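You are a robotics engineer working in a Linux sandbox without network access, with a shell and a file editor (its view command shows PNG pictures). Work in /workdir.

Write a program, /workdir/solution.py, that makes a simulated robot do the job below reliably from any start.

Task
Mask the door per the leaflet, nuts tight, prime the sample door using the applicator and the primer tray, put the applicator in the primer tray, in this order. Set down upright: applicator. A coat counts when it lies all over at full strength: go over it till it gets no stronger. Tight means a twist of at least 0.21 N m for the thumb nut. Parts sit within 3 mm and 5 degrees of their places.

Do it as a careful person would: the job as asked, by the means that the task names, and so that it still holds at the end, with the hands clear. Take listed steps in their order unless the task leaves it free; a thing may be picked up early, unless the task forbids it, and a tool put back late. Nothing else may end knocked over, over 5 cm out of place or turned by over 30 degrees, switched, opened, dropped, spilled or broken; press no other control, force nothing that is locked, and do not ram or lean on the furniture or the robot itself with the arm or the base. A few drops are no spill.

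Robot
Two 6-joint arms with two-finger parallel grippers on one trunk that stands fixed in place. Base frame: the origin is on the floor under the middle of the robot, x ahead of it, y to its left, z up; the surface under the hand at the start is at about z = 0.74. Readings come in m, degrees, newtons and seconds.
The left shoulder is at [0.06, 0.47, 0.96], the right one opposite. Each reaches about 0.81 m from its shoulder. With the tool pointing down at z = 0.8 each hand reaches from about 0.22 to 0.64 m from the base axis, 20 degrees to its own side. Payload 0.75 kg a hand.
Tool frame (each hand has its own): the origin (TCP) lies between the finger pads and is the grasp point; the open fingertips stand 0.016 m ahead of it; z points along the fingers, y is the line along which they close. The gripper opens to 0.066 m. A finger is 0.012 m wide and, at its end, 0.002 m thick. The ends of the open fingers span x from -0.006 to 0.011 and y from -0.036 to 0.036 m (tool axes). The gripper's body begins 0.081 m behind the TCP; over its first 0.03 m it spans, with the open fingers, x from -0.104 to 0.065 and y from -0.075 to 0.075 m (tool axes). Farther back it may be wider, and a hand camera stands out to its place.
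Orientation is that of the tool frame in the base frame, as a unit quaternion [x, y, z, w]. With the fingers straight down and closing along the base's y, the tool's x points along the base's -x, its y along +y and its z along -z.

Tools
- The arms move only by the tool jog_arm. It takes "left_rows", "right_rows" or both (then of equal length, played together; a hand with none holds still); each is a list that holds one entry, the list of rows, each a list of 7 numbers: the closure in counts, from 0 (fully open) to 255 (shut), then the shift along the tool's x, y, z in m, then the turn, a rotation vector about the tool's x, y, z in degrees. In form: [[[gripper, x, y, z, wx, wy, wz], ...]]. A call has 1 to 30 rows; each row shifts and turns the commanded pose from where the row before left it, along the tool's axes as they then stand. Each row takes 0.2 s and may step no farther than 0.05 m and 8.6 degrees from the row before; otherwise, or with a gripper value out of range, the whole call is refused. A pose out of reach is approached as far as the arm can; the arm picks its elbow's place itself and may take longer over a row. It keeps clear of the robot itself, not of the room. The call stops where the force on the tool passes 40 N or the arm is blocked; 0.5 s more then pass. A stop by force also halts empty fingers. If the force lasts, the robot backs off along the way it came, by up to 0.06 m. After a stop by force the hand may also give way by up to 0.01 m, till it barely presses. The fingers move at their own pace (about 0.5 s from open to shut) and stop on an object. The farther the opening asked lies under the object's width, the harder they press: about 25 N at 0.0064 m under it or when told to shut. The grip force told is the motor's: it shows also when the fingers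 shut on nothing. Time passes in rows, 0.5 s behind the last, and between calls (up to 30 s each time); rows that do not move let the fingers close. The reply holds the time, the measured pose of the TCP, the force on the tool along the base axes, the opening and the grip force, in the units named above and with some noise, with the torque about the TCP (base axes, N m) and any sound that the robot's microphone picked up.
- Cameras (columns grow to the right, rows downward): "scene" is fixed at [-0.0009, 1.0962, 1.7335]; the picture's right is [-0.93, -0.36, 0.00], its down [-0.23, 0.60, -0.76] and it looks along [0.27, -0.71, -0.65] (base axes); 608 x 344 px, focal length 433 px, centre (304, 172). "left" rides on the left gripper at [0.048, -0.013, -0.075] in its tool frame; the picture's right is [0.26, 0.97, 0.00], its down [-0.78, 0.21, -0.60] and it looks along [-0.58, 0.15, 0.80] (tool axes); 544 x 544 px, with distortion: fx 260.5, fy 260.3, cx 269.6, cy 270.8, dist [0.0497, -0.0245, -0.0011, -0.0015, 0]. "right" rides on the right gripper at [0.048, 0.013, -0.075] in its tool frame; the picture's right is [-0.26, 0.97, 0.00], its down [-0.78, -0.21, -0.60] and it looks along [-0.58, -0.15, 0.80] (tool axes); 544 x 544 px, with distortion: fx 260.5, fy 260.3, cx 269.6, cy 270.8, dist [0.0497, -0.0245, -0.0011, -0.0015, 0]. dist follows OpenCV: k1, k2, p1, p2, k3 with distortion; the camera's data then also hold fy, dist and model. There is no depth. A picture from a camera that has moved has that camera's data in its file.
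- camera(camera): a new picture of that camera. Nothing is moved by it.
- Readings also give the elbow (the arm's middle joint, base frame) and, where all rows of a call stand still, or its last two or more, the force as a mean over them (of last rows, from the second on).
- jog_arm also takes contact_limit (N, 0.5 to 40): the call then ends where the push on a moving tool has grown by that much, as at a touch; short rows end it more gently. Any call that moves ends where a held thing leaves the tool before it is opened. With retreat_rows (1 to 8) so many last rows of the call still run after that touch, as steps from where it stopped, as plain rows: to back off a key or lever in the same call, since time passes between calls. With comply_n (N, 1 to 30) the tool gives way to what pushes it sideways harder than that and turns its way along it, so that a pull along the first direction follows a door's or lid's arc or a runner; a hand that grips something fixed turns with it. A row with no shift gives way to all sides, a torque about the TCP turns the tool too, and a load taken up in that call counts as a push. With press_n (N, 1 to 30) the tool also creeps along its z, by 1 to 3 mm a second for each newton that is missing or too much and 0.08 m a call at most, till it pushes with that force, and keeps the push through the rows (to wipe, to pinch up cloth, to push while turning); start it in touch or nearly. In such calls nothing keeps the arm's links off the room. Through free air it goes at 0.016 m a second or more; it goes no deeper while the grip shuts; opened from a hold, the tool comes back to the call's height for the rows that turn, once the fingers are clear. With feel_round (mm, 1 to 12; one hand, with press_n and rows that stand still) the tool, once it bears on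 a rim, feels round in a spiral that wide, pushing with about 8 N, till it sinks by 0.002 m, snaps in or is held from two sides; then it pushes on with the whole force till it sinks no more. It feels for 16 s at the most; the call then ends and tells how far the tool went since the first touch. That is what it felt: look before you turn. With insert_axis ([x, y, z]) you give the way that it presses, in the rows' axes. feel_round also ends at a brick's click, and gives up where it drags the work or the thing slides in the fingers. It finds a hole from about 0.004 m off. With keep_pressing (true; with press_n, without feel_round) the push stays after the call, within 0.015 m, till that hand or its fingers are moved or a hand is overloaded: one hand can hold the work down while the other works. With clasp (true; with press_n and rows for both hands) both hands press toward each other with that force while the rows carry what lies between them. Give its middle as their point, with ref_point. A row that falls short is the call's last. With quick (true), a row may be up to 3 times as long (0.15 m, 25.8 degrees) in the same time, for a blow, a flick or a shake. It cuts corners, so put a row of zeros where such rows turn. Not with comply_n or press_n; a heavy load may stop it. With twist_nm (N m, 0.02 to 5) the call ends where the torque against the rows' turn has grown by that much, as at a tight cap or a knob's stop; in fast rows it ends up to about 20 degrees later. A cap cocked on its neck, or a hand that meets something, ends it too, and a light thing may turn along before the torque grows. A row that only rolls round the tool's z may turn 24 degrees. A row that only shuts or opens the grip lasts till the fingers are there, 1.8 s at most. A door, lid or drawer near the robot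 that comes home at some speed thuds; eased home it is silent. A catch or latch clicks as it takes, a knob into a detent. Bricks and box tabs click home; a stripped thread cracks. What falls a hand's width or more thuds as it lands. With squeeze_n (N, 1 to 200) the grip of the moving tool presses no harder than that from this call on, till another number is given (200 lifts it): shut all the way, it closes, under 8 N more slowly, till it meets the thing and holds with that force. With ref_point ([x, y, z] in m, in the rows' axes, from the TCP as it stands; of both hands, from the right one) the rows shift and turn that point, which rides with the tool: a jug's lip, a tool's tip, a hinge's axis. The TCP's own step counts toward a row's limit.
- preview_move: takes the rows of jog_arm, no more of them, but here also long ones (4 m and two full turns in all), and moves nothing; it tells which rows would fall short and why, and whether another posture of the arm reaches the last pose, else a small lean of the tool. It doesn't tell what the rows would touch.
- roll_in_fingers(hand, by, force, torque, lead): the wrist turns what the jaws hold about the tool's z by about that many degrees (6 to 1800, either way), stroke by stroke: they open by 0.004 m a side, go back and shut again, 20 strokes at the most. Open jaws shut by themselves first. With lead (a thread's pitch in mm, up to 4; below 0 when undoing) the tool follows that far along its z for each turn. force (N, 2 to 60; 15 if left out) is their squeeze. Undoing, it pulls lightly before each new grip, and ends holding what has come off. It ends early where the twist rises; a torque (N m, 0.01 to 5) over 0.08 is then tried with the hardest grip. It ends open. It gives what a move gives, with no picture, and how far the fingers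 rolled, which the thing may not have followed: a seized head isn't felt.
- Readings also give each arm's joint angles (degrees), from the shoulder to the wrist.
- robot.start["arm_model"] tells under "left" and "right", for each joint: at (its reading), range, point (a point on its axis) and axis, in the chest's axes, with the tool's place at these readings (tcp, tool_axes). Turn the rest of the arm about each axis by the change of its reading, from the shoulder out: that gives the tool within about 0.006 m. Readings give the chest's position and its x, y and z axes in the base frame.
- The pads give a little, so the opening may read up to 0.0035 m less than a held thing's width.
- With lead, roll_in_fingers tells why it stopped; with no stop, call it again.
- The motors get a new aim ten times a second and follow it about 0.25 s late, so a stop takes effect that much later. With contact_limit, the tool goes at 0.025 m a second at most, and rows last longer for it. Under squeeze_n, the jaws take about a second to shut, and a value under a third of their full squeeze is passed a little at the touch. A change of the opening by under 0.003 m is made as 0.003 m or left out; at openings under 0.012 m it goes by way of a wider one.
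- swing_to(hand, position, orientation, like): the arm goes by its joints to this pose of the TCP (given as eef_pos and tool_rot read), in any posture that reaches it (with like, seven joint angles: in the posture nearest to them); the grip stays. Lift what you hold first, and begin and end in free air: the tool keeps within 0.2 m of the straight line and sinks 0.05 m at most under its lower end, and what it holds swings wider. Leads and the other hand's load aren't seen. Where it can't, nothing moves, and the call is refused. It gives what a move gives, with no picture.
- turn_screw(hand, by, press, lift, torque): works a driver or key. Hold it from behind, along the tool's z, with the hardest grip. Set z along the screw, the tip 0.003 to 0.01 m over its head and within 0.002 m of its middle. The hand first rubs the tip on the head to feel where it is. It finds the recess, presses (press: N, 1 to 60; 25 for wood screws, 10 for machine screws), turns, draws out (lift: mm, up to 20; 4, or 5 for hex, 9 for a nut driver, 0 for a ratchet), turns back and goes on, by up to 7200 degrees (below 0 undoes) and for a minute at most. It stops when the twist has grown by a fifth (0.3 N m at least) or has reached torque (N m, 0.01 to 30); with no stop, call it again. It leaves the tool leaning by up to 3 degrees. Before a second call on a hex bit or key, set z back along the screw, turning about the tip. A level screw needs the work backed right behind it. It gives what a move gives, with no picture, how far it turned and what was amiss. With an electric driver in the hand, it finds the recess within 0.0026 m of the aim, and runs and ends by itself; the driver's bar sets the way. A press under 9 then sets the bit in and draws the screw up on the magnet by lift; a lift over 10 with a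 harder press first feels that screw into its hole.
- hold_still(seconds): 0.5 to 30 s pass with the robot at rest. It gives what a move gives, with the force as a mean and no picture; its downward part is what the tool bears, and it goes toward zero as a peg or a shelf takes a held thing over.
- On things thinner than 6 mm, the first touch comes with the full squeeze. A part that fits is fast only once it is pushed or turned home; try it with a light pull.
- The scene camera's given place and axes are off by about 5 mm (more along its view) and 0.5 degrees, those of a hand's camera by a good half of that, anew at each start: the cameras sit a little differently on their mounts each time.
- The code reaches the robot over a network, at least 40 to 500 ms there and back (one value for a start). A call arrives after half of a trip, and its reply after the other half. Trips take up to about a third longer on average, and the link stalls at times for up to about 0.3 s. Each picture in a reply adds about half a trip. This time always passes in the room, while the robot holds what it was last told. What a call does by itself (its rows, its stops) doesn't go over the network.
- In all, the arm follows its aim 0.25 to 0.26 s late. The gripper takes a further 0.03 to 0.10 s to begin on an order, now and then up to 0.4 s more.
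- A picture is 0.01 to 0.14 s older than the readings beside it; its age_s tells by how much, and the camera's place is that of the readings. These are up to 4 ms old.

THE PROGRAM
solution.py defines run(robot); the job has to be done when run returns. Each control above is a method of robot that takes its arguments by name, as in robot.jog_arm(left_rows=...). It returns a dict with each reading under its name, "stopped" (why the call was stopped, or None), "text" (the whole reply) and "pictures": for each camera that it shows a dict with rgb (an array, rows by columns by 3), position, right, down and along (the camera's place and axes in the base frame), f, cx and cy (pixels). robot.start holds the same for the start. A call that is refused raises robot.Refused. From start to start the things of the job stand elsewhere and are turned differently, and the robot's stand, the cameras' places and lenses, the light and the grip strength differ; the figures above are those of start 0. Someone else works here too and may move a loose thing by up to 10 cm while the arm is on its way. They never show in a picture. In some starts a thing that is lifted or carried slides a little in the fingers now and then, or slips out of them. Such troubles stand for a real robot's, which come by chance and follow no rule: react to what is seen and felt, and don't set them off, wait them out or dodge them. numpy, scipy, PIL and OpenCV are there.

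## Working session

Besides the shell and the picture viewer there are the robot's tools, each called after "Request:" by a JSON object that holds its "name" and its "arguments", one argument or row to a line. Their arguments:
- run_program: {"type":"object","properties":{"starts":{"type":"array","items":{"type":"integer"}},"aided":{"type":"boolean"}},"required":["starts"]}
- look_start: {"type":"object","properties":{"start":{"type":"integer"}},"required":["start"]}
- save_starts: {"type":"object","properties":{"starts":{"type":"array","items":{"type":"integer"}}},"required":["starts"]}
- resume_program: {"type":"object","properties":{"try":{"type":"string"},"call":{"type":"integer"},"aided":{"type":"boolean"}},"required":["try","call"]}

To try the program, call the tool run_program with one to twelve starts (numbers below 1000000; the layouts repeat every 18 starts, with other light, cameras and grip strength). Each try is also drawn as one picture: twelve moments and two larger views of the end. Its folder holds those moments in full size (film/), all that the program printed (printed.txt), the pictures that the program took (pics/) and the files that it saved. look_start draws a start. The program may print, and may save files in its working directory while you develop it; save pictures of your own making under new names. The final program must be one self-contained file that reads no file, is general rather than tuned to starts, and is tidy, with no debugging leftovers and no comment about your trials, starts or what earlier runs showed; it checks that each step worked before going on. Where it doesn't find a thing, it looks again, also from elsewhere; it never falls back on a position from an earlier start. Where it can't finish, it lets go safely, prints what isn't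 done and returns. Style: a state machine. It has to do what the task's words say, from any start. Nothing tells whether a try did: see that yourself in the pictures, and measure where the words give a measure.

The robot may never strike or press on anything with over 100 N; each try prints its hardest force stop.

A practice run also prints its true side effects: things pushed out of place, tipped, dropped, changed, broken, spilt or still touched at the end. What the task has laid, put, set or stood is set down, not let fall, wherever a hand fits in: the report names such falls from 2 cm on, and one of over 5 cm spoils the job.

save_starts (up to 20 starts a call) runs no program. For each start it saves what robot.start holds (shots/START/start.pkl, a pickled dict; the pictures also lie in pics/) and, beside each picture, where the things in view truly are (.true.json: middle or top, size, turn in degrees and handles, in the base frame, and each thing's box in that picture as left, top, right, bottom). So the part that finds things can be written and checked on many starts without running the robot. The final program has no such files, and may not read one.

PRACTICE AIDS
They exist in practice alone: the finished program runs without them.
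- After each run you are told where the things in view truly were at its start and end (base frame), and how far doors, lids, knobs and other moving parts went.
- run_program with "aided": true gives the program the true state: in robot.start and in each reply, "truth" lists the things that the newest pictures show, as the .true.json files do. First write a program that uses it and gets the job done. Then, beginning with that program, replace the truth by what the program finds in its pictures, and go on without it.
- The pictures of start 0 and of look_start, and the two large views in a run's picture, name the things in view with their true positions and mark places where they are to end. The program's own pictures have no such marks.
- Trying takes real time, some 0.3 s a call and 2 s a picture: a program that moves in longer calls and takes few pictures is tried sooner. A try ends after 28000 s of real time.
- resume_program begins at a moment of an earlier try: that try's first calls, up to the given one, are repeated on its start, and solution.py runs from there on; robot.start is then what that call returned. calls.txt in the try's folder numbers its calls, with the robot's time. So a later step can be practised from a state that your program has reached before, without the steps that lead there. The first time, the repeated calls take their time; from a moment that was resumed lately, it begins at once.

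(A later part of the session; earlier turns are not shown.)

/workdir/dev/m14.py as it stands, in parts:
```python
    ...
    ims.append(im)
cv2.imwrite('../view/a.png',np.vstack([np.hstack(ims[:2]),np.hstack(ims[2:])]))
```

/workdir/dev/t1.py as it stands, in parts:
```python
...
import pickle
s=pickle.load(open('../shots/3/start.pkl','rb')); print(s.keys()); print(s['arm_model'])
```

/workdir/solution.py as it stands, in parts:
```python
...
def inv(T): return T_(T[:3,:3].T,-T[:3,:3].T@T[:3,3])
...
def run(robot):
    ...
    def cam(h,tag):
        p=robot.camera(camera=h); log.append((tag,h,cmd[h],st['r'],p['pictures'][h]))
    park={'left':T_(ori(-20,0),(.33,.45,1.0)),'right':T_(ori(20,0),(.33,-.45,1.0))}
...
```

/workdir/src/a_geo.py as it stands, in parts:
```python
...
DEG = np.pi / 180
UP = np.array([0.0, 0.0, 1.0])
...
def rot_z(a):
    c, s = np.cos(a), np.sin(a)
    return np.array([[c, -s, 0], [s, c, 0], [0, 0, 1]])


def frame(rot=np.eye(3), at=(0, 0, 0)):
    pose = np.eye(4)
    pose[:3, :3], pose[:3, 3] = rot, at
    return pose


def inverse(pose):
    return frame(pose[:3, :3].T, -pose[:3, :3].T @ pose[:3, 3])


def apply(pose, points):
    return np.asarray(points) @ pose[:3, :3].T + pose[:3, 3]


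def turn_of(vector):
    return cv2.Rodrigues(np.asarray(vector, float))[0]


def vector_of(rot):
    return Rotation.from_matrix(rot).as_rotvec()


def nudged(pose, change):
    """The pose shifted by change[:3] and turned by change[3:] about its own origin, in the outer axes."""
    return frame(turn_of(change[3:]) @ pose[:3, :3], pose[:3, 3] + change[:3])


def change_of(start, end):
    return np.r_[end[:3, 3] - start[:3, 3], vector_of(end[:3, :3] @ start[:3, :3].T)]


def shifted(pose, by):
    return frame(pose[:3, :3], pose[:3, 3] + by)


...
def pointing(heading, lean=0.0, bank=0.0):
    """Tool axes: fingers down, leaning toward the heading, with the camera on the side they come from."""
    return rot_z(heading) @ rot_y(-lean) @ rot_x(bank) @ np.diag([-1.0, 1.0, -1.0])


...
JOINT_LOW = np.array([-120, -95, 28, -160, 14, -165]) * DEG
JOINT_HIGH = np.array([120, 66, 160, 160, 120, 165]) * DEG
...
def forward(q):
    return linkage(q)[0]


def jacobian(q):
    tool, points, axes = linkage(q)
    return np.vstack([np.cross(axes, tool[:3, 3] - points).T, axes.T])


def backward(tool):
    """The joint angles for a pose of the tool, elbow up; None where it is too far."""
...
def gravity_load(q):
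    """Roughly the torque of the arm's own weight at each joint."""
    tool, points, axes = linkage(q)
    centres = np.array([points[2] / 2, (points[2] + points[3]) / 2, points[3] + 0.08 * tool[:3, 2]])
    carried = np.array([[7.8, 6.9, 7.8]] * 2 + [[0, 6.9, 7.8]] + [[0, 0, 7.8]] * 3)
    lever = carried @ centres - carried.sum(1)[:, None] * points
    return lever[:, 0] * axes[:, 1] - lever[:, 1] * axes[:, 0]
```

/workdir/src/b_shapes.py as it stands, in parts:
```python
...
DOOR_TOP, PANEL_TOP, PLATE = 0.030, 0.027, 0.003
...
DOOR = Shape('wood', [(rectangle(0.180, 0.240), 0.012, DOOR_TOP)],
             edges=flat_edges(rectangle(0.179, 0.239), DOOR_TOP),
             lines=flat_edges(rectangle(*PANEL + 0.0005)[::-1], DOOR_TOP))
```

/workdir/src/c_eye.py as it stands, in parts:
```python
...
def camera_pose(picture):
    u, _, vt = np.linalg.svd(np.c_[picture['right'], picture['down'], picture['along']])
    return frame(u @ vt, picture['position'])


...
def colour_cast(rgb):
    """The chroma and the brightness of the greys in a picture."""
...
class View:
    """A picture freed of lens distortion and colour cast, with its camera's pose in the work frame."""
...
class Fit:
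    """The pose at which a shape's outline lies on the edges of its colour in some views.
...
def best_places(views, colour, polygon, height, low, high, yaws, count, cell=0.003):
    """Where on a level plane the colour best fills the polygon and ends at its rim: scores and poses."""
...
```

```bash
cd /workdir/src; cat > d_arm.py <<'E'
from c_eye import *


# ---------------------------------------------------------------- one arm

OPEN_WIDTH = 0.066


def lofted(sections, spacing):
    """Points on the skin of a body along the tool's z, given by sections (z, x0, x1, y0, y1)."""
    sections = np.array(sections)
    points = []
    for near, far in zip(sections, sections[1:]):
        for z, x0, x1, y0, y1 in np.linspace(near, far, 2 + int(abs(far[0] - near[0]) / spacing)):
            xs, ys = (np.linspace(a, b, 2 + int((b - a) / spacing)) for a, b in ((x0, x1), (y0, y1)))
            points += [(x, y, z) for x in xs for y in ys if x in (x0, x1) or y in (y0, y1) or z == sections[0, 0]]
    return np.unique(np.round(points, 5), axis=0)


FINGER = lofted([(0.016, -0.003, 0.009, 0.0, 0.003), (-0.036, -0.014, 0.018, 0.002, 0.028)], 0.006)
KNUCKLE = lofted([(-0.036, -0.014, 0.018, 0.002, 0.028), (-0.050, -0.017, 0.031, 0.003, 0.031),
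                  (-0.081, -0.021, 0.026, 0.004, 0.035)], 0.012)
BODY = lofted([(-0.081, -0.104, 0.065, -0.075, 0.075), (-0.111, -0.104, 0.065, -0.075, 0.075),
               (-0.200, -0.040, 0.040, -0.040, 0.040)], 0.02)


def finger_solids(width):
    return [(part + (0, width / 2, 0)) * (1, side, 1) for part in (FINGER, KNUCKLE) for side in (1, -1)]


def closure_for(width):
    return int(np.clip(round(255 * (1 - width / OPEN_WIDTH)), 0, 255))


class Arm:
    """An arm with its hand camera: corrects its readings by a calibration and leads its joints past friction."""

    # Joint zeros, shoulder place and tilt, camera mount, sag of the joints under load.
    USUAL = np.r_[np.zeros(17), np.array([0, -0.02, -0.09, -0.19, -0.09, 0]) * DEG]
    SPREAD = np.r_[np.array([3, 1.5, 1, 3, 2, 2.5]) * DEG, 0.03, 0.03, 0.005, [0.5 * DEG] * 2,
                   [0.004] * 3, [0.25 * DEG] * 3, np.array([1e-3, 0.03, 0.08, 0.15, 0.1, 1e-3]) * DEG]

    def __init__(self, robot, name, base):
        self.robot, self.name = robot, name
        self.side = 1 if name == 'left' else -1
        self.shoulder = np.array(robot.start['arm_model'][name]['point'][1])
        self.base = base
        self.errors = self.USUAL.copy()
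        self.sightings = []
        self.closure = 0
        self.note(robot.start)
        picture = robot.start['pictures'][name]
        self.mount = inverse(forward(self.read)) @ inverse(self.root) @ camera_pose(picture)
        self.cast = colour_cast(picture['rgb'])
        self.way = np.ones(6)
        self.trim = np.zeros((2, 6))
        self.goal, self.aim = self.read.copy(), self.read.copy()

    def note(self, reply):
        """Takes in the readings of a reply, merging the joint angles and the pose for their digits."""
        self.reply = reply
        self.root = frame(np.array(reply['chest axes']).T, reply['chest position']) @ frame(at=self.shoulder)
        q = np.delete(reply[f'{self.name}_joint angles'], 2) * DEG * np.where([1, 0, 0, 1, 0, 1], -self.side, 1)
        tool = frame(Rotation.from_quat(reply[f'{self.name}_tool_rot']).as_matrix(), reply[f'{self.name}_eef_pos'])
        weight = np.repeat([10.0, 0.9], 3)
        slopes = jacobian(q) * weight[:, None]
        miss = change_of(forward(q), inverse(self.root) @ tool) * weight
        self.read = q + np.linalg.solve(slopes.T @ slopes + np.eye(6), slopes.T @ miss)
        self.width = reply[f'{self.name}_width']

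    # -- calibration

    def true_joints(self, read, errors):
        return read + errors[:6] + errors[17:] * gravity_load(read)

    def true_root(self, errors):
        return nudged(self.base @ self.root, np.r_[errors[6:11], 0])

    def tool_at(self, read, errors=None):
        errors = self.errors if errors is None else errors
        return self.true_root(errors) @ forward(self.true_joints(read, errors))

    def camera_at(self, read, errors=None):
        errors = self.errors if errors is None else errors
        return self.tool_at(read, errors) @ nudged(self.mount, errors[11:17])

    @property
    def tool(self):
        return self.tool_at(self.read)

    def solve(self, tool):
        """The readings at which the tool truly has this pose; None where the arm cannot get there."""
        q = backward(inverse(self.true_root(self.errors)) @ tool)
        if q is None:
            return None
        read = 2 * q - self.true_joints(q, self.errors)
        return read if (read > JOINT_LOW).all() and (read < JOINT_HIGH).all() else None

    def calibrate(self):
        """Fits the errors of the arm and its camera to all its sightings of the door."""
        def misses(scaled):
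            errors = self.USUAL + scaled * self.SPREAD
            return np.concatenate([scaled] + [weight @ change_of(np.eye(4), self.camera_at(read, errors) @ door)
                                              for read, door, weight in self.sightings])

        result = least_squares(misses, (self.errors - self.USUAL) / self.SPREAD, loss='soft_l1', f_scale=2, max_nfev=15)
        self.errors = self.USUAL + result.x * self.SPREAD

    def sight(self, view, fit):
        doubt = 4 * np.linalg.inv(fit.information + np.eye(6)) + np.diag(np.repeat([2e-4, 8e-4], 3) ** 2)
        self.sightings.append((view.read, inverse(view.pose) @ fit.pose, np.linalg.cholesky(np.linalg.inv(doubt)).T))
        self.calibrate()

    def look(self):
        picture = self.robot.camera(camera=self.name)['pictures'][self.name]
        read = backward(inverse(self.root) @ camera_pose(picture) @ inverse(self.mount))
        view = View(picture, self.camera_at(read), self.cast)
        view.read = read
        return view

    # -- motion

    def lead(self, q, way):
        """How far the command must run ahead of each joint to keep it moving this way."""
        load = gravity_load(q)
        rising = np.array([0.17, 1.2 - 0.09 * load[1], 0.4, 0.2 + 1.1 * load[3], 0.15, 0.2])
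        falling = np.array([-0.17, 0.43 - 0.31 * load[1], -0.4, -0.2 + 1.1 * load[3], -0.4, -0.2])
        return np.where(way > 0, rising * DEG + self.trim[0], falling * DEG + self.trim[1])

    def send(self, aims, **options):
        """Plays commanded joint angles as rows; returns why the robot stopped, if it did."""
        rows, last = [], forward(self.aim)
        for aim in aims:
            step = inverse(last) @ forward(aim)
            turn = vector_of(step[:3, :3])
            parts = 1 + int(max(np.linalg.norm(step[:3, 3]) / 0.049, np.linalg.norm(turn) / (8.5 * DEG)))
            for k in range(parts):
                shift = turn_of(-turn * k / parts) @ step[:3, 3] / parts
                rows.append([self.closure, *map(float, shift), *map(float, turn / parts / DEG)])
            last = last @ step
        self.aim = np.array(aims[-1])
        for k in range(0, len(rows), 30):
            self.note(self.robot.jog_arm(**{f'{self.name}_rows': [rows[k:k + 30]]}, **options))
            if self.reply['stopped']:
                return self.reply['stopped']
        return None

    def play(self, path, learn=True, **options):
        """Moves through joint readings, one a row."""
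        aims, far = [], self.goal.copy()
        start = self.read.copy()
        for q in path:
            turned = (q - far) * self.way < -0.08 * DEG
            self.way = np.where(turned, -self.way, self.way)
            far = np.where((q - far) * self.way > 0, q, far)
            aims.append(q + self.lead(q, self.way))
        self.goal = np.array(path[-1])
        stopped = self.send(aims, **options)
        if learn and not stopped:
            moved = (self.read - start) * self.way > 0.3 * DEG
            self.trim[(self.way < 0).astype(int), np.arange(6)] += 0.5 * moved * (self.goal - self.read)
        return stopped

    def swing(self, end, pace=1.0):
        start = self.goal
        steps = np.linspace(start, end, 9)
        length = np.linalg.norm(np.diff([forward(q)[:3, 3] for q in steps], axis=0), axis=1).sum()
        count = 1 + int(max(length / 0.028, np.abs(end - start).max() / (5 * DEG)) / pace)
        eased = (1 - np.cos(np.arange(1, count + 1) * np.pi / count)) / 2
        return self.play(start + np.outer(eased, end - start))
E
cd /workdir/dev; cat > mk2.sh <<'E'
#!/bin/bash
# concatenate source modules (and an experiment) into one program
cd /workdir; cat "$@" | grep -v -E '^from [a-z]_[a-z]+ import' > solution.py
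E
chmod +x mk2.sh
cat > x_cal.py <<'E'
from d_arm import *
import pickle
np.set_printoptions(precision=3,suppress=True,linewidth=170)
def setup(robot,n=10):
    V=[View(p,shifted(camera_pose(p),(0,0,-.74)),colour_cast(p['rgb'])) for p in robot.start['pictures'].values()]
    sc,T=max((best_places([v],'wood',DOOR.prisms[0][0],DOOR_TOP,(.15,-.5),(.85,.5),np.arange(-30,31,5)*DEG,1,.005)[0] for v in V),key=lambda a:a[0])
    base=inverse(frame(at=T[:3,3]+(0,0,.74)))
    arms=[Arm(robot,h,base) for h in('left','right')]
    for a in arms: a.park=a.solve(frame(pointing(-a.side*.35),apply(base,(.30,a.side*.47,1.0)))); a.swing(a.park)
    rng=np.random.default_rng(0)
    for a in arms:
        sh=a.true_root(a.errors)[:3,3]; az=np.arctan2(-sh[1],-sh[0]); C=[]
        while len(C)<120:
            R=pointing(az,rng.uniform(-15,50)*DEG,rng.uniform(-25,25)*DEG)@rot_z(rng.uniform(-100,100)*DEG)
            T=frame(R,DOOR_TOP*UP-R@[-.3,0,.95]*rng.uniform(.2,.3)-R@a.mount[:3,3]); q=a.solve(T)
            if q is None: continue
            P=apply(T,np.vstack([BODY]+finger_solids(.066)))
            if P[:,2].min()<.11 or (P[:,0]-.6*P[:,2]).max()>.08: continue
            c0=inverse(a.camera_at(q)); J=np.array([change_of(np.eye(4),a.camera_at(q,a.errors+1e-3*e)@c0) for e in np.diag(a.SPREAD)]).T*1e3/np.repeat([3e-4,1.5e-3],3)[:,None]
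            C.append((q,J.T@J))
        H=np.eye(23); S=[]
        for k in range(n):
            i=max(range(len(C)),key=lambda i:np.linalg.slogdet(H+C[i][1])[1]); q,h=C.pop(i); H+=h; S.append(q)
        while S:
            q=S.pop(min(range(len(S)),key=lambda i:np.abs(S[i]-a.goal).max())); a.swing(q,1.3); v=a.look()
            g=best_places([v],'wood',DOOR.prisms[0][0],DOOR_TOP,(-.25,-.25),(.25,.25),np.arange(-10,11,5)*DEG,1,.004)[0][1] if len(a.sightings)<2 else np.eye(4)
            f=Fit(DOOR,g,[v],[.03]*3+[.08]*3,(30,16,8,4,3))
            e=change_of(np.eye(4),f.pose); print(a.name,'n',f.count,'%.2f'%f.share,e[:3]*1000,e[3:]/DEG)
            if f.count>100 and f.share>.7: a.sight(v,f)
        print(a.errors[:6]/DEG,a.errors[6:9]*1000,a.errors[9:11]/DEG,a.errors[11:14]*1000,a.errors[14:]/DEG)
        a.swing(a.park)
    return arms
E
cat > x1.py <<'E'
from x_cal import *
def run(robot):
    arms=setup(robot); rng=np.random.default_rng(5); log=[]; pics=[]
    def rec(a,tag): log.append((a.name,tag,a.goal.copy(),a.aim.copy(),a.read.copy(),a.way.copy(),a.reply[a.name+'_contact_force'],a.reply[a.name+'_ft_torque'],a.reply['time_s']))
    def settle(a,n,tag):
        for k in range(n):
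            err=a.goal-a.read; aim=a.aim.copy()
            for j in range(6):
                if abs(err[j])<.05*DEG: continue
                if err[j]*a.way[j]>0: aim[j]+=err[j]
                else:
                    old=a.lead(a.goal,a.way)[j]; a.way[j]*=-1; aim[j]+=err[j]+.7*(a.lead(a.goal,a.way)[j]-old)
            a.send([aim]); rec(a,tag+str(k))
    for a in arms:
        T=a.root@forward(a.park+.05)
        r=robot.swing_to(hand=a.name,position=list(map(float,T[:3,3])),orientation=list(map(float,Rotation.from_matrix(T[:3,:3]).as_quat()))); a.note(r); a.aim=a.park+.05; a.goal=a.aim.copy(); rec(a,'swing'); print(r['text'][:300]); print('after swing',(a.read-a.aim)/DEG)
        sh=a.true_root(a.errors)[:3,3]; n=0
        while n<8:
            p=np.array([rng.uniform(-.12,.06),rng.uniform(-.12,.12),.12]); az=np.arctan2(*(p-sh)[1::-1])
            T=frame(pointing(az+rng.uniform(-1,1),rng.choice([0,20,35])*DEG),p); Q=[a.solve(shifted(T,(0,0,z))) for z in np.linspace(.04,-.02,13)]
            if any(q is None for q in Q): continue
            n+=1; a.swing(Q[0]); rec(a,'far'); a.play(Q[1:9]); rec(a,'down'); settle(a,5,'s'); a.play(Q[9:]); rec(a,'down2'); settle(a,3,'t')
            a.note(robot.hold_still(seconds=3)); rec(a,'wait')
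        a.swing(a.park)
    L,R=arms
    p=apply(L.base,(.33,-.10,1.0))
    L.swing(L.solve(frame(pointing(-90*DEG,62*DEG),apply(L.base,(.30,.16,1.08)))))
    for h in (0,45,90,135,180):
        q=R.solve(frame(pointing(h*DEG),p))
        if q is None: continue
        R.swing(q); v=L.look(); pics.append((v.rgb,v.pose,R.tool,R.read))
    pickle.dump((log,pics),open('log.pkl','wb'))
E
./mk2.sh src/a_geo.py src/b_shapes.py src/c_eye.py src/d_arm.py dev/x_cal.py dev/x1.py; python3 - <<'E'
import sys; sys.path.insert(0,'/workdir')
import pickle,solution as S,numpy as np
class R: start=pickle.load(open('/workdir/shots/2/start.pkl','rb'))
base=S.inverse(S.frame(at=(.395,.13,.74)))
L=S.Arm(R,'left',base); Rr=S.Arm(R,'right',base)
print(L.read/S.DEG,R.start['left_joint angles'],L.mount)
print(L.solve(S.frame(S.pointing(-90*S.DEG,62*S.DEG),S.apply(L.base,(.30,.16,1.08)))), S.backward(S.inverse(L.true_root(L.errors))@S.frame(S.pointing(-90*S.DEG,62*S.DEG),S.apply(L.base,(.30,.16,1.08))))/S.DEG)
for h in (0,45,90,135,180): print(Rr.solve(S.frame(S.pointing(h*S.DEG),S.apply(L.base,(.33,-.10,1.0)))))
print(len(S.FINGER),len(S.KNUCKLE),len(S.BODY))
E
```

```text
[-42.526  16.102  84.484   0.029  80.139 -42.407] [42.6, 16.1, 0.0, 84.5, 0.0, 80.2, 42.4] [[ 0.256 -0.775 -0.578  0.049]
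 [ 0.967  0.206  0.153 -0.014]
 [ 0.001 -0.598  0.802 -0.076]
 [ 0.     0.     0.     1.   ]]
[-0.507 -0.23   2.119 -1.181  0.986  1.635] [-29.054 -13.26  121.108 -67.77   56.492  93.686]
[0.94  0.353 1.297 0.    1.499 0.94 ]
[0.94  0.353 1.297 0.    1.499 0.155]
[ 0.94   0.353  1.297  0.     1.499 -0.63 ]
[ 0.94   0.353  1.297  0.     1.499 -1.416]
[ 0.94   0.353  1.297  0.     1.499 -2.201]
142 88 280
```

```bash
cd /workdir/dev; sed -i 's/62\*DEG),apply(L.base,(.30,.16,1.08))/80*DEG),apply(L.base,(.33,.14,1.13))/' x1.py; ./mk2.sh src/a_geo.py src/b_shapes.py src/c_eye.py src/d_arm.py dev/x_cal.py dev/x1.py; python3 - <<'E'
import sys; sys.path.insert(0,'/workdir')
import pickle,solution as S,numpy as np
class R: start=pickle.load(open('/workdir/shots/2/start.pkl','rb'))
base=S.inverse(S.frame(at=(.395,.13,.74)))
L=S.Arm(R,'left',base)
print(L.solve(S.frame(S.pointing(-90*S.DEG,80*S.DEG),S.apply(L.base,(.33,.14,1.13)))))
E
```

```text
[-0.458 -0.134  2.054 -1.549  1.083  1.867]
```

Request:
{"name": "run_program", "arguments": {
  "starts": [2,3]
}}

```text
start 2: the program ran to its end; ended at 486 s after 258 calls; force stops 0; side effects: none; picture: runs/006_start2/film.png
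truly, at the start (base frame, m): end shield middle [0.425, 0.319, 0.75], turned -92.0 degrees; side shield middle [0.384, 0.418, 0.751], turned -1.0 degrees; end shield middle [0.348, -0.057, 0.75], turned -80.0 degrees; side shield middle [0.382, 0.622, 0.751], turned 29.0 degrees; thumb nut middle [0.386, -0.304, 0.754], turned -116.0 degrees; thumb nut middle [0.668, -0.171, 0.754], turned -67.0 degrees; applicator middle [0.28, -0.173, 0.769], turned 23.0 degrees; sample door middle [0.395, 0.13, 0.761], turned -90.0 degrees; primer tray middle [0.485, -0.185, 0.749], turned -90.0 degrees; mask tray top [0.485, -0.185, 0.744], turned -90.0 degrees; leaflet middle [0.689, 0.13, 0.873], turned -95.0 degrees
truly, at the end (base frame, m): end shield middle [0.425, 0.319, 0.75], turned -92.0 degrees; side shield middle [0.384, 0.418, 0.751], turned -1.0 degrees; end shield middle [0.348, -0.057, 0.75], turned -80.0 degrees; side shield middle [0.382, 0.622, 0.751], turned 29.0 degrees; thumb nut middle [0.386, -0.304, 0.754], turned -116.0 degrees; thumb nut middle [0.668, -0.171, 0.754], turned -67.0 degrees; applicator middle [0.28, -0.173, 0.769], turned 23.0 degrees; sample door middle [0.395, 0.13, 0.761], turned -90.0 degrees; primer tray middle [0.485, -0.185, 0.749], turned -90.0 degrees; mask tray top [0.485, -0.185, 0.744], turned -90.0 degrees
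left n 404 0.99 [-8.256 -8.67   9.876] [-1.939 -2.237 -0.46 ]
left n 373 1.00 [-8.495 -2.991 -5.604] [-0.141  0.588 -1.075]
left n 386 0.98 [0.288 0.218 0.409] [-0.215  0.038 -0.197]
left n 336 0.83 [ 3.835 -1.335  3.035] [0.067 0.083 0.132]
left n 405 0.98 [-0.317 -0.273  0.508] [-0.172  0.058 -0.011]
left n 339 0.99 [-0.608  0.132 -0.073] [-0.179  0.317 -0.091]
left n 362 0.83 [-0.259  0.298  0.085] [-0.069  0.123 -0.005]
left n 352 0.86 [0.056 0.088 0.004] [0.007 0.052 0.038]
left n 370 0.96 [ 0.296 -0.134 -0.656] [ 0.095 -0.29   0.101]
left n 407 0.99 [ 0.114  0.052 -0.093] [-0.085 -0.082 -0.012]
[-0.458  0.149  0.28   1.705  0.951 -2.567] [20.498 -0.529  1.211] [0.246 0.049] [-1.491 -1.757  0.221] [-0.025  0.383 -0.016 -0.    -0.023 -0.045 -0.245 -0.09   0.   ]
right n 404 0.98 [-7.698  2.002 17.088] [ 2.95  -0.091 -0.592]
right n 365 0.96 [-0.453  1.043  0.573] [0.841 0.165 0.587]
right n 376 0.90 [-1.931  0.997  0.444] [ 0.016 -0.069  0.207]
right n 366 0.89 [0.877 0.34  0.613] [ 0.163 -0.481 -0.034]
right n 319 0.94 [0.457 0.276 0.265] [-0.178  0.14   0.031]
right n 355 0.95 [-0.16  -0.198  0.133] [0.046 0.103 0.219]
right n 379 0.92 [-0.219  0.189  0.152] [0.057 0.022 0.042]
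right n 411 0.94 [-0.343 -0.024 -0.235] [-0.044 -0.104  0.027]
right n 376 1.00 [ 0.177 -0.06   0.045] [ 0.001 -0.084 -0.019]
right n 419 1.00 [0.063 0.213 0.307] [-0.006  0.043 -0.026]
[ 0.92  -0.205  0.193 -3.084  0.211  2.426] [15.404  3.729  2.801] [-0.489  0.348] [-1.115  2.234  3.962] [ 0.136  0.182  0.014 -0.    -0.011 -0.085 -0.109 -0.058  0.   ]
time_s: 142.6
left_eef_pos: [0.2776, 0.4894, 0.9753]
left_tool_rot: [0.18, 0.981, 0.006, -0.075]
left_contact_force: [2.0, -0.9, 3.5]
left_ft_torque: [-0.11, -0.36, 0.1]
left_width: 0.0659
left_grip_force: 0.0
left_joint angles: [-2.7, -18.6, 0.0, 126.1, -2.7, 80.7, -22.9]
left_elbow: [0.021, 0.468,
after swing [-0.191 -0.165 -0.151 -0.181 -0.381 -0.069]
time_s: 303.1
left_eef_pos: [0.301, 0.4705, 0.9965]
left_tool_rot: [0.171, 0.985, 0.0, -0.005]
left_contact_force: [10.5, -1.0, 0.8]
left_ft_torque: [0.1, -0.35, 0.0]
left_width: 0.0659
left_grip_force: 0.1
left_joint angles: [0.0, -20.6, 0.0, 123.2, -0.1, 78.0, -19.7]
left_elbow: [0.01, 0.4699, 1.2
after swing [-0.234 -0.169 -0.274 -0.161 -0.242 -0.34 ]

start 3: the program ran to its end; ended at 412 s after 254 calls; force stops 0; side effects: none; picture: runs/006_start3/film.png
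truly, at the start (base frame, m): end shield middle [0.561, 0.269, 0.75], turned 95.0 degrees; side shield middle [0.525, 0.371, 0.751], turned 0.0 degrees; end shield middle [0.495, -0.115, 0.75], turned -90.0 degrees; side shield middle [0.464, 0.571, 0.751], turned 27.0 degrees; thumb nut middle [0.433, -0.403, 0.754], turned 98.0 degrees; thumb nut middle [0.469, -0.203, 0.754], turned -98.0 degrees; applicator middle [0.51, -0.443, 0.769], turned -83.0 degrees; sample door middle [0.495, 0.08, 0.761], turned -90.0 degrees; primer tray middle [0.712, -0.198, 0.749], turned 102.0 degrees; mask tray top [0.712, -0.198, 0.744], turned 102.0 degrees
truly, at the end (base frame, m): end shield middle [0.561, 0.269, 0.75], turned 95.0 degrees; side shield middle [0.525, 0.371, 0.751], turned 0.0 degrees; end shield middle [0.495, -0.115, 0.75], turned -90.0 degrees; side shield middle [0.464, 0.571, 0.751], turned 27.0 degrees; thumb nut middle [0.433, -0.403, 0.754], turned 98.0 degrees; thumb nut middle [0.469, -0.203, 0.754], turned -98.0 degrees; applicator middle [0.51, -0.443, 0.769], turned -83.0 degrees; sample door middle [0.495, 0.08, 0.761], turned -90.0 degrees; primer tray middle [0.712, -0.198, 0.749], turned 102.0 degrees; mask tray top [0.712, -0.198, 0.744], turned 102.0 degrees
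left n 414 0.99 [  0.085 -14.887   1.149] [ 0.43   1.54  -0.134]
left n 397 0.99 [ 1.31  -2.029 -0.389] [-0.316 -0.238 -0.001]
left n 335 1.00 [-2.194  4.518 -2.398] [ 0.563 -0.075  0.129]
left n 389 0.99 [-0.127 -0.363 -0.497] [0.091 0.042 0.02 ]
left n 361 0.97 [-1.468 -2.183  0.987] [-0.692  0.363  0.   ]
left n 386 0.96 [ 1.237  0.152 -0.08 ] [ 0.095  0.014 -0.034]
left n 404 0.96 [ 0.487 -0.755  0.758] [-0.382 -0.09  -0.06 ]
left n 321 0.98 [-0.284  0.196  0.123] [-0.062  0.151  0.108]
left n 404 1.00 [-0.223 -0.001 -0.368] [-0.032  0.018 -0.029]
left n 422 0.97 [-0.496 -1.153  0.13 ] [-0.042  0.083 -0.124]
[-0.045 -0.476  0.115  0.143 -1.932  0.772] [-10.723  15.808   1.137] [0.098 0.659] [-0.505  0.853 -0.19 ] [ 0.039  0.096  0.005 -0.    -0.005 -0.061 -0.109 -0.1    0.   ]
right n 373 0.98 [ 10.547 -31.4    -3.305] [-0.24   1.355 -1.49 ]
right n 354 0.97 [-4.032  2.466 -0.623] [0.011 0.456 0.628]
right n 391 0.97 [0.06  0.173 0.502] [ 0.455  0.172 -0.13 ]
right n 352 0.96 [0.349 0.535 0.407] [0.052 0.022 0.004]
right n 378 0.93 [-1.163  0.465 -0.263] [0.185 0.06  0.066]
right n 410 0.99 [-1.171  0.171 -0.166] [0.085 0.068 0.053]
right n 391 0.97 [ 0.397 -0.098 -0.542] [-0.003 -0.008  0.098]
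right n 395 0.97 [ 0.242  0.215 -0.149] [ 0.069 -0.106 -0.033]
right n 406 0.99 [ 0.281  0.335 -0.521] [-0.06  -0.011 -0.062]
right n 407 0.98 [ 0.124  0.178 -0.345] [0.007 0.05  0.037]
[ 0.916 -0.133  0.052 -2.988 -0.908  2.03 ] [-9.873 18.298  1.158] [-0.433  0.059] [-0.354  0.239  1.929] [-0.362  0.017  0.018 -0.     0.003 -0.075 -0.172 -0.071  0.   ]
time_s: 113.4
left_eef_pos: [0.2776, 0.4889, 0.9751]
left_tool_rot: [0.18, 0.981, 0.006, -0.075]
left_contact_force: [-0.2, -2.0, 3.3]
left_ft_torque: [-0.05, -0.42, 0.03]
left_width: 0.0661
left_grip_force: 0.1
left_joint angles: [-2.6, -18.6, 0.0, 126.1, -2.7, 80.7, -22.8]
left_elbow: [0.021, 0.46
after swing [-0.253 -0.175 -0.101 -0.217 -0.389 -0.13 ]
time_s: 255.6
left_eef_pos: [0.2996, 0.4699, 0.998]
left_tool_rot: [0.17, 0.985, -0.004, -0.006]
left_contact_force: [12.4, -1.6, 0.9]
left_ft_torque: [0.09, -0.44, -0.06]
left_width: 0.0661
left_grip_force: 0.0
left_joint angles: [-0.3, -20.8, 0.0, 123.0, 0.4, 78.6, -20.0]
left_elbow: [0.0091, 0.47
after swing [-0.536 -0.204 -0.153 -0.079 -0.291 -0.419]
```

```bash
cd /workdir/dev; cat > t3.py <<'E'
import sys; sys.path.insert(0,'../src')
from d_arm import *
import pickle
np.set_printoptions(precision=2,suppress=True,linewidth=190,sign=' ',floatmode='fixed')
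log,pics=pickle.load(open('../runs/006_start2/log.pkl','rb'))
for h,tag,goal,aim,read,way,F,M,t in log[:60]:
    e=change_of(forward(goal),forward(read))
    print(h[0],tag.ljust(6),'err',(read-goal)/DEG,'lead',(aim-read)/DEG,''.join('+' if w>0 else '-' for w in way),e[:3]*1000,'%.1f'%t)
E={}
for s in (2,3):
    log,pics=pickle.load(open(f'../runs/006_start{s}/log.pkl','rb'))
    for h,tag,goal,aim,read,way,F,M,t in log:
        e=change_of(forward(goal),forward(read)); E.setdefault(tag,[]).append(np.r_[np.hypot(*e[:2])*1000,e[2]*1000,e[5]/DEG,(read-goal)/DEG])
for k,v in E.items(): v=np.array(v); print(k.ljust(6),np.sqrt((v**2).mean(0)),np.abs(v).max(0)[:3])
ims=[p[0][::-1,::-1,::-1] for p in pics]; ims=[(255*(i/255.)**.6).astype(np.uint8) for i in ims]; ims.append(ims[0]*0)
cv2.imwrite('../view/a.png',np.vstack([np.hstack(ims[:3]),np.hstack(ims[3:])]))
E
python3 t3.py
```

```text
l swing  err [-0.19 -0.16 -0.15 -0.18 -0.38 -0.07] lead [ 0.19  0.16  0.15  0.18  0.38  0.07] +---++ [ 2.12 -1.26  1.07] 142.6
l far    err [-0.20  0.80  0.33  0.62 -0.03 -0.76] lead [-0.09 -0.18 -0.86 -0.34 -0.32  0.29] -+---- [-2.31  1.49 -8.09] 146.0
l down   err [-0.35  0.25  0.05  0.08  0.18 -0.40] lead [ 0.16 -0.04  0.12 -0.43 -0.52  0.31] -+++-- [-2.62 -1.26 -2.44] 148.3
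l s0     err [ 0.12  0.26  0.10 -0.32  0.11  0.39] lead [ 0.14 -1.43  0.07  0.11 -0.63  0.04] +-+--+ [-0.99  1.15 -2.74] 149.3
l s1     err [ 0.12  0.24 -0.10 -0.25 -0.18  0.27] lead [-0.08 -1.67 -0.42  0.14 -0.44 -0.34] ---+-- [ 0.99 -0.10 -1.06] 150.2
l s2     err [ 0.12  0.21  0.21 -0.21 -0.19  0.27] lead [-0.21 -1.88 -0.04  0.36  0.16 -0.61] --+++- [-0.52  1.13 -2.52] 151.2
l s3     err [ 0.03  0.21 -0.07  0.17  0.27 -0.14] lead [-0.23 -2.09 -0.56  0.19 -0.12 -0.47] ---++- [-0.33  0.89 -1.62] 152.1
l s4     err [ 0.02  0.14 -0.06  0.18  0.08 -0.14] lead [-0.22 -2.23  0.09  0.23 -0.61 -0.22] --+--+ [ 0.18  0.44 -0.85] 153.1
l down2  err [-0.04  0.08  0.20 -0.17 -0.06  0.00] lead [-0.15 -0.01 -0.06 -0.18 -0.37 -0.09] -+++-- [-1.45  0.34 -1.64] 154.6
l t0     err [-0.04  0.08  0.01 -0.15  0.31 -0.07] lead [-0.15 -1.20 -0.59 -0.03 -0.29 -0.03] ---++- [-1.35  0.31 -1.12] 155.5
l t1     err [-0.08  0.11 -0.09 -0.23 -0.08  0.51] lead [-0.11 -1.31 -0.49  0.19 -0.60 -0.43] ---+-+ [-0.07 -1.18 -0.31] 156.5
l t2     err [ 0.05  0.11  0.15 -0.26 -0.17  0.31] lead [-0.06 -1.42 -0.12  0.45 -0.04 -0.85] +-+++- [-0.59  0.37 -1.42] 157.4
l wait   err [ 0.09  0.01  0.28 -0.25 -0.17  0.20] lead [-0.11 -1.33 -0.25  0.45 -0.04 -0.74] +-+++- [-0.88  1.05 -1.32] 161.2
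l far    err [ 0.01  0.17 -0.18  0.03  0.14 -0.24] lead [-0.20 -0.17 -0.52 -0.04  0.01  0.30] -+--++ [ 0.31 -0.21 -0.42] 163.5
l down   err [-0.13  0.10 -0.30  0.01  0.24  0.18] lead [-0.07 -0.20  0.34 -0.04 -0.64  0.00] -++--+ [-0.36 -1.20  0.63] 165.9
l s0     err [-0.12  0.17 -0.19  0.01 -0.01 -0.22] lead [ 0.15 -1.46  0.53 -0.05 -0.63  0.09] +-+--- [-0.26 -1.21 -0.40] 166.9
l s1     err [-0.14  0.17 -0.01 -0.01 -0.11 -0.22] lead [ 0.28 -1.63  0.54 -0.02 -0.53  0.44] +-+--+ [-0.86 -0.69 -1.20] 167.8
l s2     err [ 0.02  0.15  0.35 -0.00 -0.15  0.27] lead [ 0.27 -1.77  0.18 -0.03  0.04  0.17] +-+-++ [-0.88  1.71 -2.70] 168.8
l s3     err [ 0.02  0.08  0.10 -0.01  0.17  0.06] lead [ 0.26 -1.86 -0.48 -0.03 -0.13 -0.02] +---+- [-0.57  1.20 -1.09] 169.7
l s4     err [ 0.05  0.09 -0.11  0.03 -0.03 -0.22] lead [ 0.24 -1.95 -0.36 -0.06 -0.52  0.19] +----- [ 0.71 -0.30 -0.19] 170.7
l down2  err [-0.11 -0.11  0.31  0.04 -0.41 -0.31] lead [ 0.05 -0.05 -0.12 -0.07 -0.10  0.22] +++--- [-0.77 -0.05 -0.55] 172.3
l t0     err [-0.08 -0.02  0.34 -0.02 -0.30 -0.05] lead [ 0.14 -0.03 -0.92 -0.02  0.47  0.39] ++--++ [-1.15  0.62 -1.35] 173.2
l t1     err [-0.10  0.01  0.09  0.01  0.02  0.16] lead [ 0.23 -0.06 -1.01 -0.04  0.45  0.18] ++--++ [-0.96  0.24 -0.49] 174.2
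l t2     err [ 0.05  0.19 -0.22  0.02  0.42  0.05] lead [ 0.18 -0.24 -0.79 -0.06  0.05  0.00] ++--+- [ 0.13  0.63 -0.50] 175.2
l wait   err [ 0.08  0.26 -0.41  0.02  0.51  0.07] lead [ 0.15 -0.31 -0.59 -0.05 -0.04 -0.01] ++--+- [ 0.73  0.06 -0.17] 178.9
l far    err [-0.13  0.13  0.34 -0.10 -0.20  0.28] lead [-0.06 -0.32 -0.95  0.07  0.28 -0.37] -+--+- [-1.85  0.35 -2.84] 182.5
l down   err [-0.16 -0.26  0.48 -0.13 -0.48 -0.12] lead [ 0.04 -0.00 -0.44  0.10  0.17 -0.11] -++--- [-1.85 -0.39 -0.00] 184.8
l s0     err [-0.07 -0.12  0.50 -0.09 -0.38 -0.03] lead [ 0.16  0.12 -1.34 -0.03  0.73  0.11] ++-+++ [-1.32  0.67 -1.32] 185.9
l s1     err [-0.05  0.20 -0.24 -0.09  0.34 -0.03] lead [ 0.20 -0.08 -1.10  0.06  0.38  0.11] ++-+++ [-0.75 -0.08 -0.63] 186.9
l s2     err [-0.02  0.22 -0.29 -0.00  0.35 -0.04] lead [ 0.18 -1.66 -0.41  0.06 -0.14  0.11] +-++-+ [-0.21 -0.10 -0.52] 187.9
l s3     err [ 0.08  0.20  0.06 -0.10 -0.18  0.20] lead [ 0.07 -1.86 -0.46  0.16  0.03 -0.12] +-++-+ [ 0.36  0.22 -2.02] 188.9
l s4     err [ 0.06  0.17  0.08  0.09 -0.14 -0.38] lead [-0.04 -2.02 -0.95  0.07  0.35  0.08] ---++- [ 0.68  0.60 -1.84] 189.8
l down2  err [-0.06  0.12 -0.24 -0.20  0.15 -0.03] lead [-0.07 -0.26  0.04 -0.14 -0.22 -0.14] -+++-- [-0.78 -1.04  0.09] 191.3
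l t0     err [-0.04  0.16 -0.15 -0.21  0.15 -0.02] lead [ 0.02 -1.74  0.18  0.07 -0.37 -0.15] +-++-- [-0.90 -0.42 -0.70] 192.4
l t1     err [-0.07  0.16  0.03 -0.02  0.06 -0.07] lead [ 0.05 -1.90  0.16  0.09 -0.43 -0.11] +-++-- [-0.89  0.32 -1.51] 193.4
l t2     err [-0.05  0.15  0.05  0.08 -0.12 -0.02] lead [ 0.10 -2.05  0.14 -0.01 -0.31  0.10] +-++-+ [-0.20  0.09 -1.52] 194.3
l wait   err [-0.05  0.06  0.18  0.12 -0.21 -0.03] lead [ 0.10 -1.96 -0.00 -0.05 -0.22  0.11] +-++-+ [-0.29  0.38 -1.41] 198.1
l far    err [-0.21  0.86 -0.38 -0.94  0.09  0.30] lead [ 0.15 -2.43  0.29  0.42 -0.23 -0.47] +-++-- [-3.17 -2.49 -5.40] 200.1
l down   err [-0.11  0.23 -0.05 -0.27 -0.03 -0.30] lead [ 0.16 -0.29  0.15  0.23 -0.16 -0.03] ++++-- [-1.32 -0.66 -1.71] 202.4
l s0     err [ 0.10  0.23  0.15 -0.39 -0.12  0.46] lead [ 0.05 -1.82 -0.05  0.62 -0.07 -0.30] +-++-+ [-0.80  1.04 -2.71] 203.4
l s1     err [-0.01  0.17  0.18  0.50 -0.12 -0.34] lead [-0.06 -2.00 -0.86  0.12  0.30 -0.15] ---++- [ 0.48  1.08 -1.75] 204.4
l s2     err [-0.08  0.18 -0.20  0.04  0.37 -0.12] lead [ 0.01 -2.17 -0.66 -0.12 -0.07  0.15] ----++ [-0.23  0.05 -0.44] 205.4
l s3     err [-0.05  0.05 -0.09 -0.04  0.16 -0.09] lead [ 0.18 -2.22  0.07 -0.05 -0.48  0.24] +-+--+ [-0.26 -0.14 -0.00] 206.4
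l s4     err [ 0.13 -0.05  0.05 -0.26 -0.21  0.51] lead [ 0.00 -2.12  0.02  0.17 -0.27 -0.27] +-+--+ [ 0.26 -0.06 -0.02] 207.3
l down2  err [ 0.15 -0.23  0.28  0.07 -0.00 -0.17] lead [-0.10  0.05 -0.15  0.03 -0.17 -0.01] ++++-- [ 0.45  1.86  0.50] 208.9
l t0     err [ 0.02  0.23 -0.09 -0.33 -0.02  0.22] lead [-0.24 -0.19 -0.60  0.18 -0.15 -0.09] -+---+ [-0.58 -0.23 -1.61] 209.9
l t1     err [-0.18  0.23 -0.16  0.15  0.02 -0.40] lead [-0.04 -1.82  0.10  0.21 -0.19  0.18] --++-- [-0.56 -1.14 -0.92] 211.0
l t2     err [-0.14  0.20  0.03  0.19 -0.18 -0.15] lead [ 0.23 -2.01  0.07 -0.17  0.01  0.46] +-+--+ [-0.66 -0.64 -1.44] 212.0
l wait   err [-0.09  0.11  0.15  0.15 -0.25 -0.12] lead [ 0.18 -1.93 -0.05 -0.13  0.08  0.42] +-+--+ [-0.65 -0.13 -1.34] 215.7
l far    err [-0.03  0.12  0.51 -0.04  0.04  0.02] lead [ 0.08 -2.07 -0.52  0.06 -0.21  0.07] +-+--+ [-2.94  1.42 -3.85] 220.6
l down   err [ 0.01  0.03  0.02 -0.34 -0.05  0.57] lead [ 0.05 -0.08 -0.03  0.37 -0.14 -0.49] +++--+ [-0.22 -0.48 -0.16] 222.9
l s0     err [ 0.04  0.23  0.07  0.64 -0.05 -0.53] lead [ 0.03 -0.28 -0.08 -0.22 -0.14  0.12] ++++-- [ 0.10  1.69 -2.35] 223.9
l s1     err [ 0.03  0.19  0.07 -0.05 -0.03 -0.25] lead [ 0.03 -1.88 -0.68 -0.22 -0.16  0.29] +----+ [-0.47  0.50 -1.87] 224.9
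l s2     err [ 0.05  0.13 -0.23 -0.06  0.28 -0.24] lead [ 0.02 -2.00 -0.45 -0.20 -0.47  0.54] +----+ [ 0.40 -0.11 -0.06] 225.9
l s3     err [ 0.03  0.01  0.27 -0.05 -0.45  0.45] lead [ 0.03 -2.01 -0.18 -0.11 -0.02  0.08] +-++-+ [ 0.02  0.50 -0.96] 226.8
l s4     err [-0.04 -0.05 -0.17  0.33  0.23 -0.25] lead [ 0.10 -1.95 -0.55 -0.49 -0.01  0.41] +--++- [ 0.38  0.00  0.96] 227.9
l down2  err [ 0.05  0.10 -0.16  0.07  0.26 -0.18] lead [ 0.01 -0.17  0.14  0.12 -0.43 -0.02] +++--+ [ 0.19  0.34 -0.32] 229.4
l t0     err [-0.19  0.10 -0.05  0.61 -0.05 -0.80] lead [ 0.07 -1.65  0.19 -0.48 -0.38  0.78] --+--+ [-0.18 -0.46 -0.61] 230.4
l t1     err [-0.01  0.09  0.20 -0.74 -0.22  1.11] lead [ 0.21 -1.74 -0.06  0.26  0.18 -0.33] +-+-++ [-1.16 -0.66 -1.33] 231.4
l t2     err [ 0.12  0.04  0.18 -0.28 -0.15  0.39] lead [ 0.09 -1.78 -0.83  0.62  0.33 -0.70] +--++- [-0.28  0.84 -0.99] 232.3
swing  [ 2.64  1.28  0.11  0.33  0.18  0.18  0.17  0.33  0.28] [ 2.93  1.71  0.14]
far    [ 2.36  4.65  0.21  0.16  0.44  0.62  0.46  0.39  0.41] [ 5.10  9.80  0.45]
down   [ 1.63  2.29  0.27  0.14  0.19  0.32  0.30  0.25  0.32] [ 3.88  8.87  0.57]
s0     [ 1.76  2.81  0.22  0.09  0.17  0.30  0.39  0.26  0.32] [ 3.25  8.05  0.52]
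s1     [ 1.61  2.36  0.19  0.08  0.18  0.23  0.37  0.20  0.28] [ 4.14  5.21  0.45]
s2     [ 1.41  1.87  0.21  0.07  0.15  0.26  0.33  0.26  0.28] [ 2.84  4.18  0.44]
s3     [ 1.18  1.82  0.20  0.07  0.12  0.28  0.26  0.23  0.27] [ 3.06  5.43  0.51]
s4     [ 1.36  1.78  0.21  0.06  0.10  0.30  0.30  0.28  0.25] [ 2.91  5.38  0.51]
down2  [ 1.27  1.35  0.18  0.07  0.20  0.26  0.29  0.21  0.22] [ 2.47  4.00  0.35]
t0     [ 1.36  2.44  0.13  0.07  0.16  0.24  0.33  0.22  0.26] [ 2.72  6.26  0.32]
t1     [ 1.58  2.52  0.23  0.06  0.19  0.31  0.31  0.29  0.32] [ 2.61  6.70  0.52]
t2     [ 1.16  1.74  0.19  0.06  0.17  0.17  0.29  0.23  0.25] [ 2.10  3.56  0.53]
wait   [ 1.35  1.51  0.21  0.09  0.11  0.26  0.34  0.27  0.27] [ 2.77  3.66  0.56]
```

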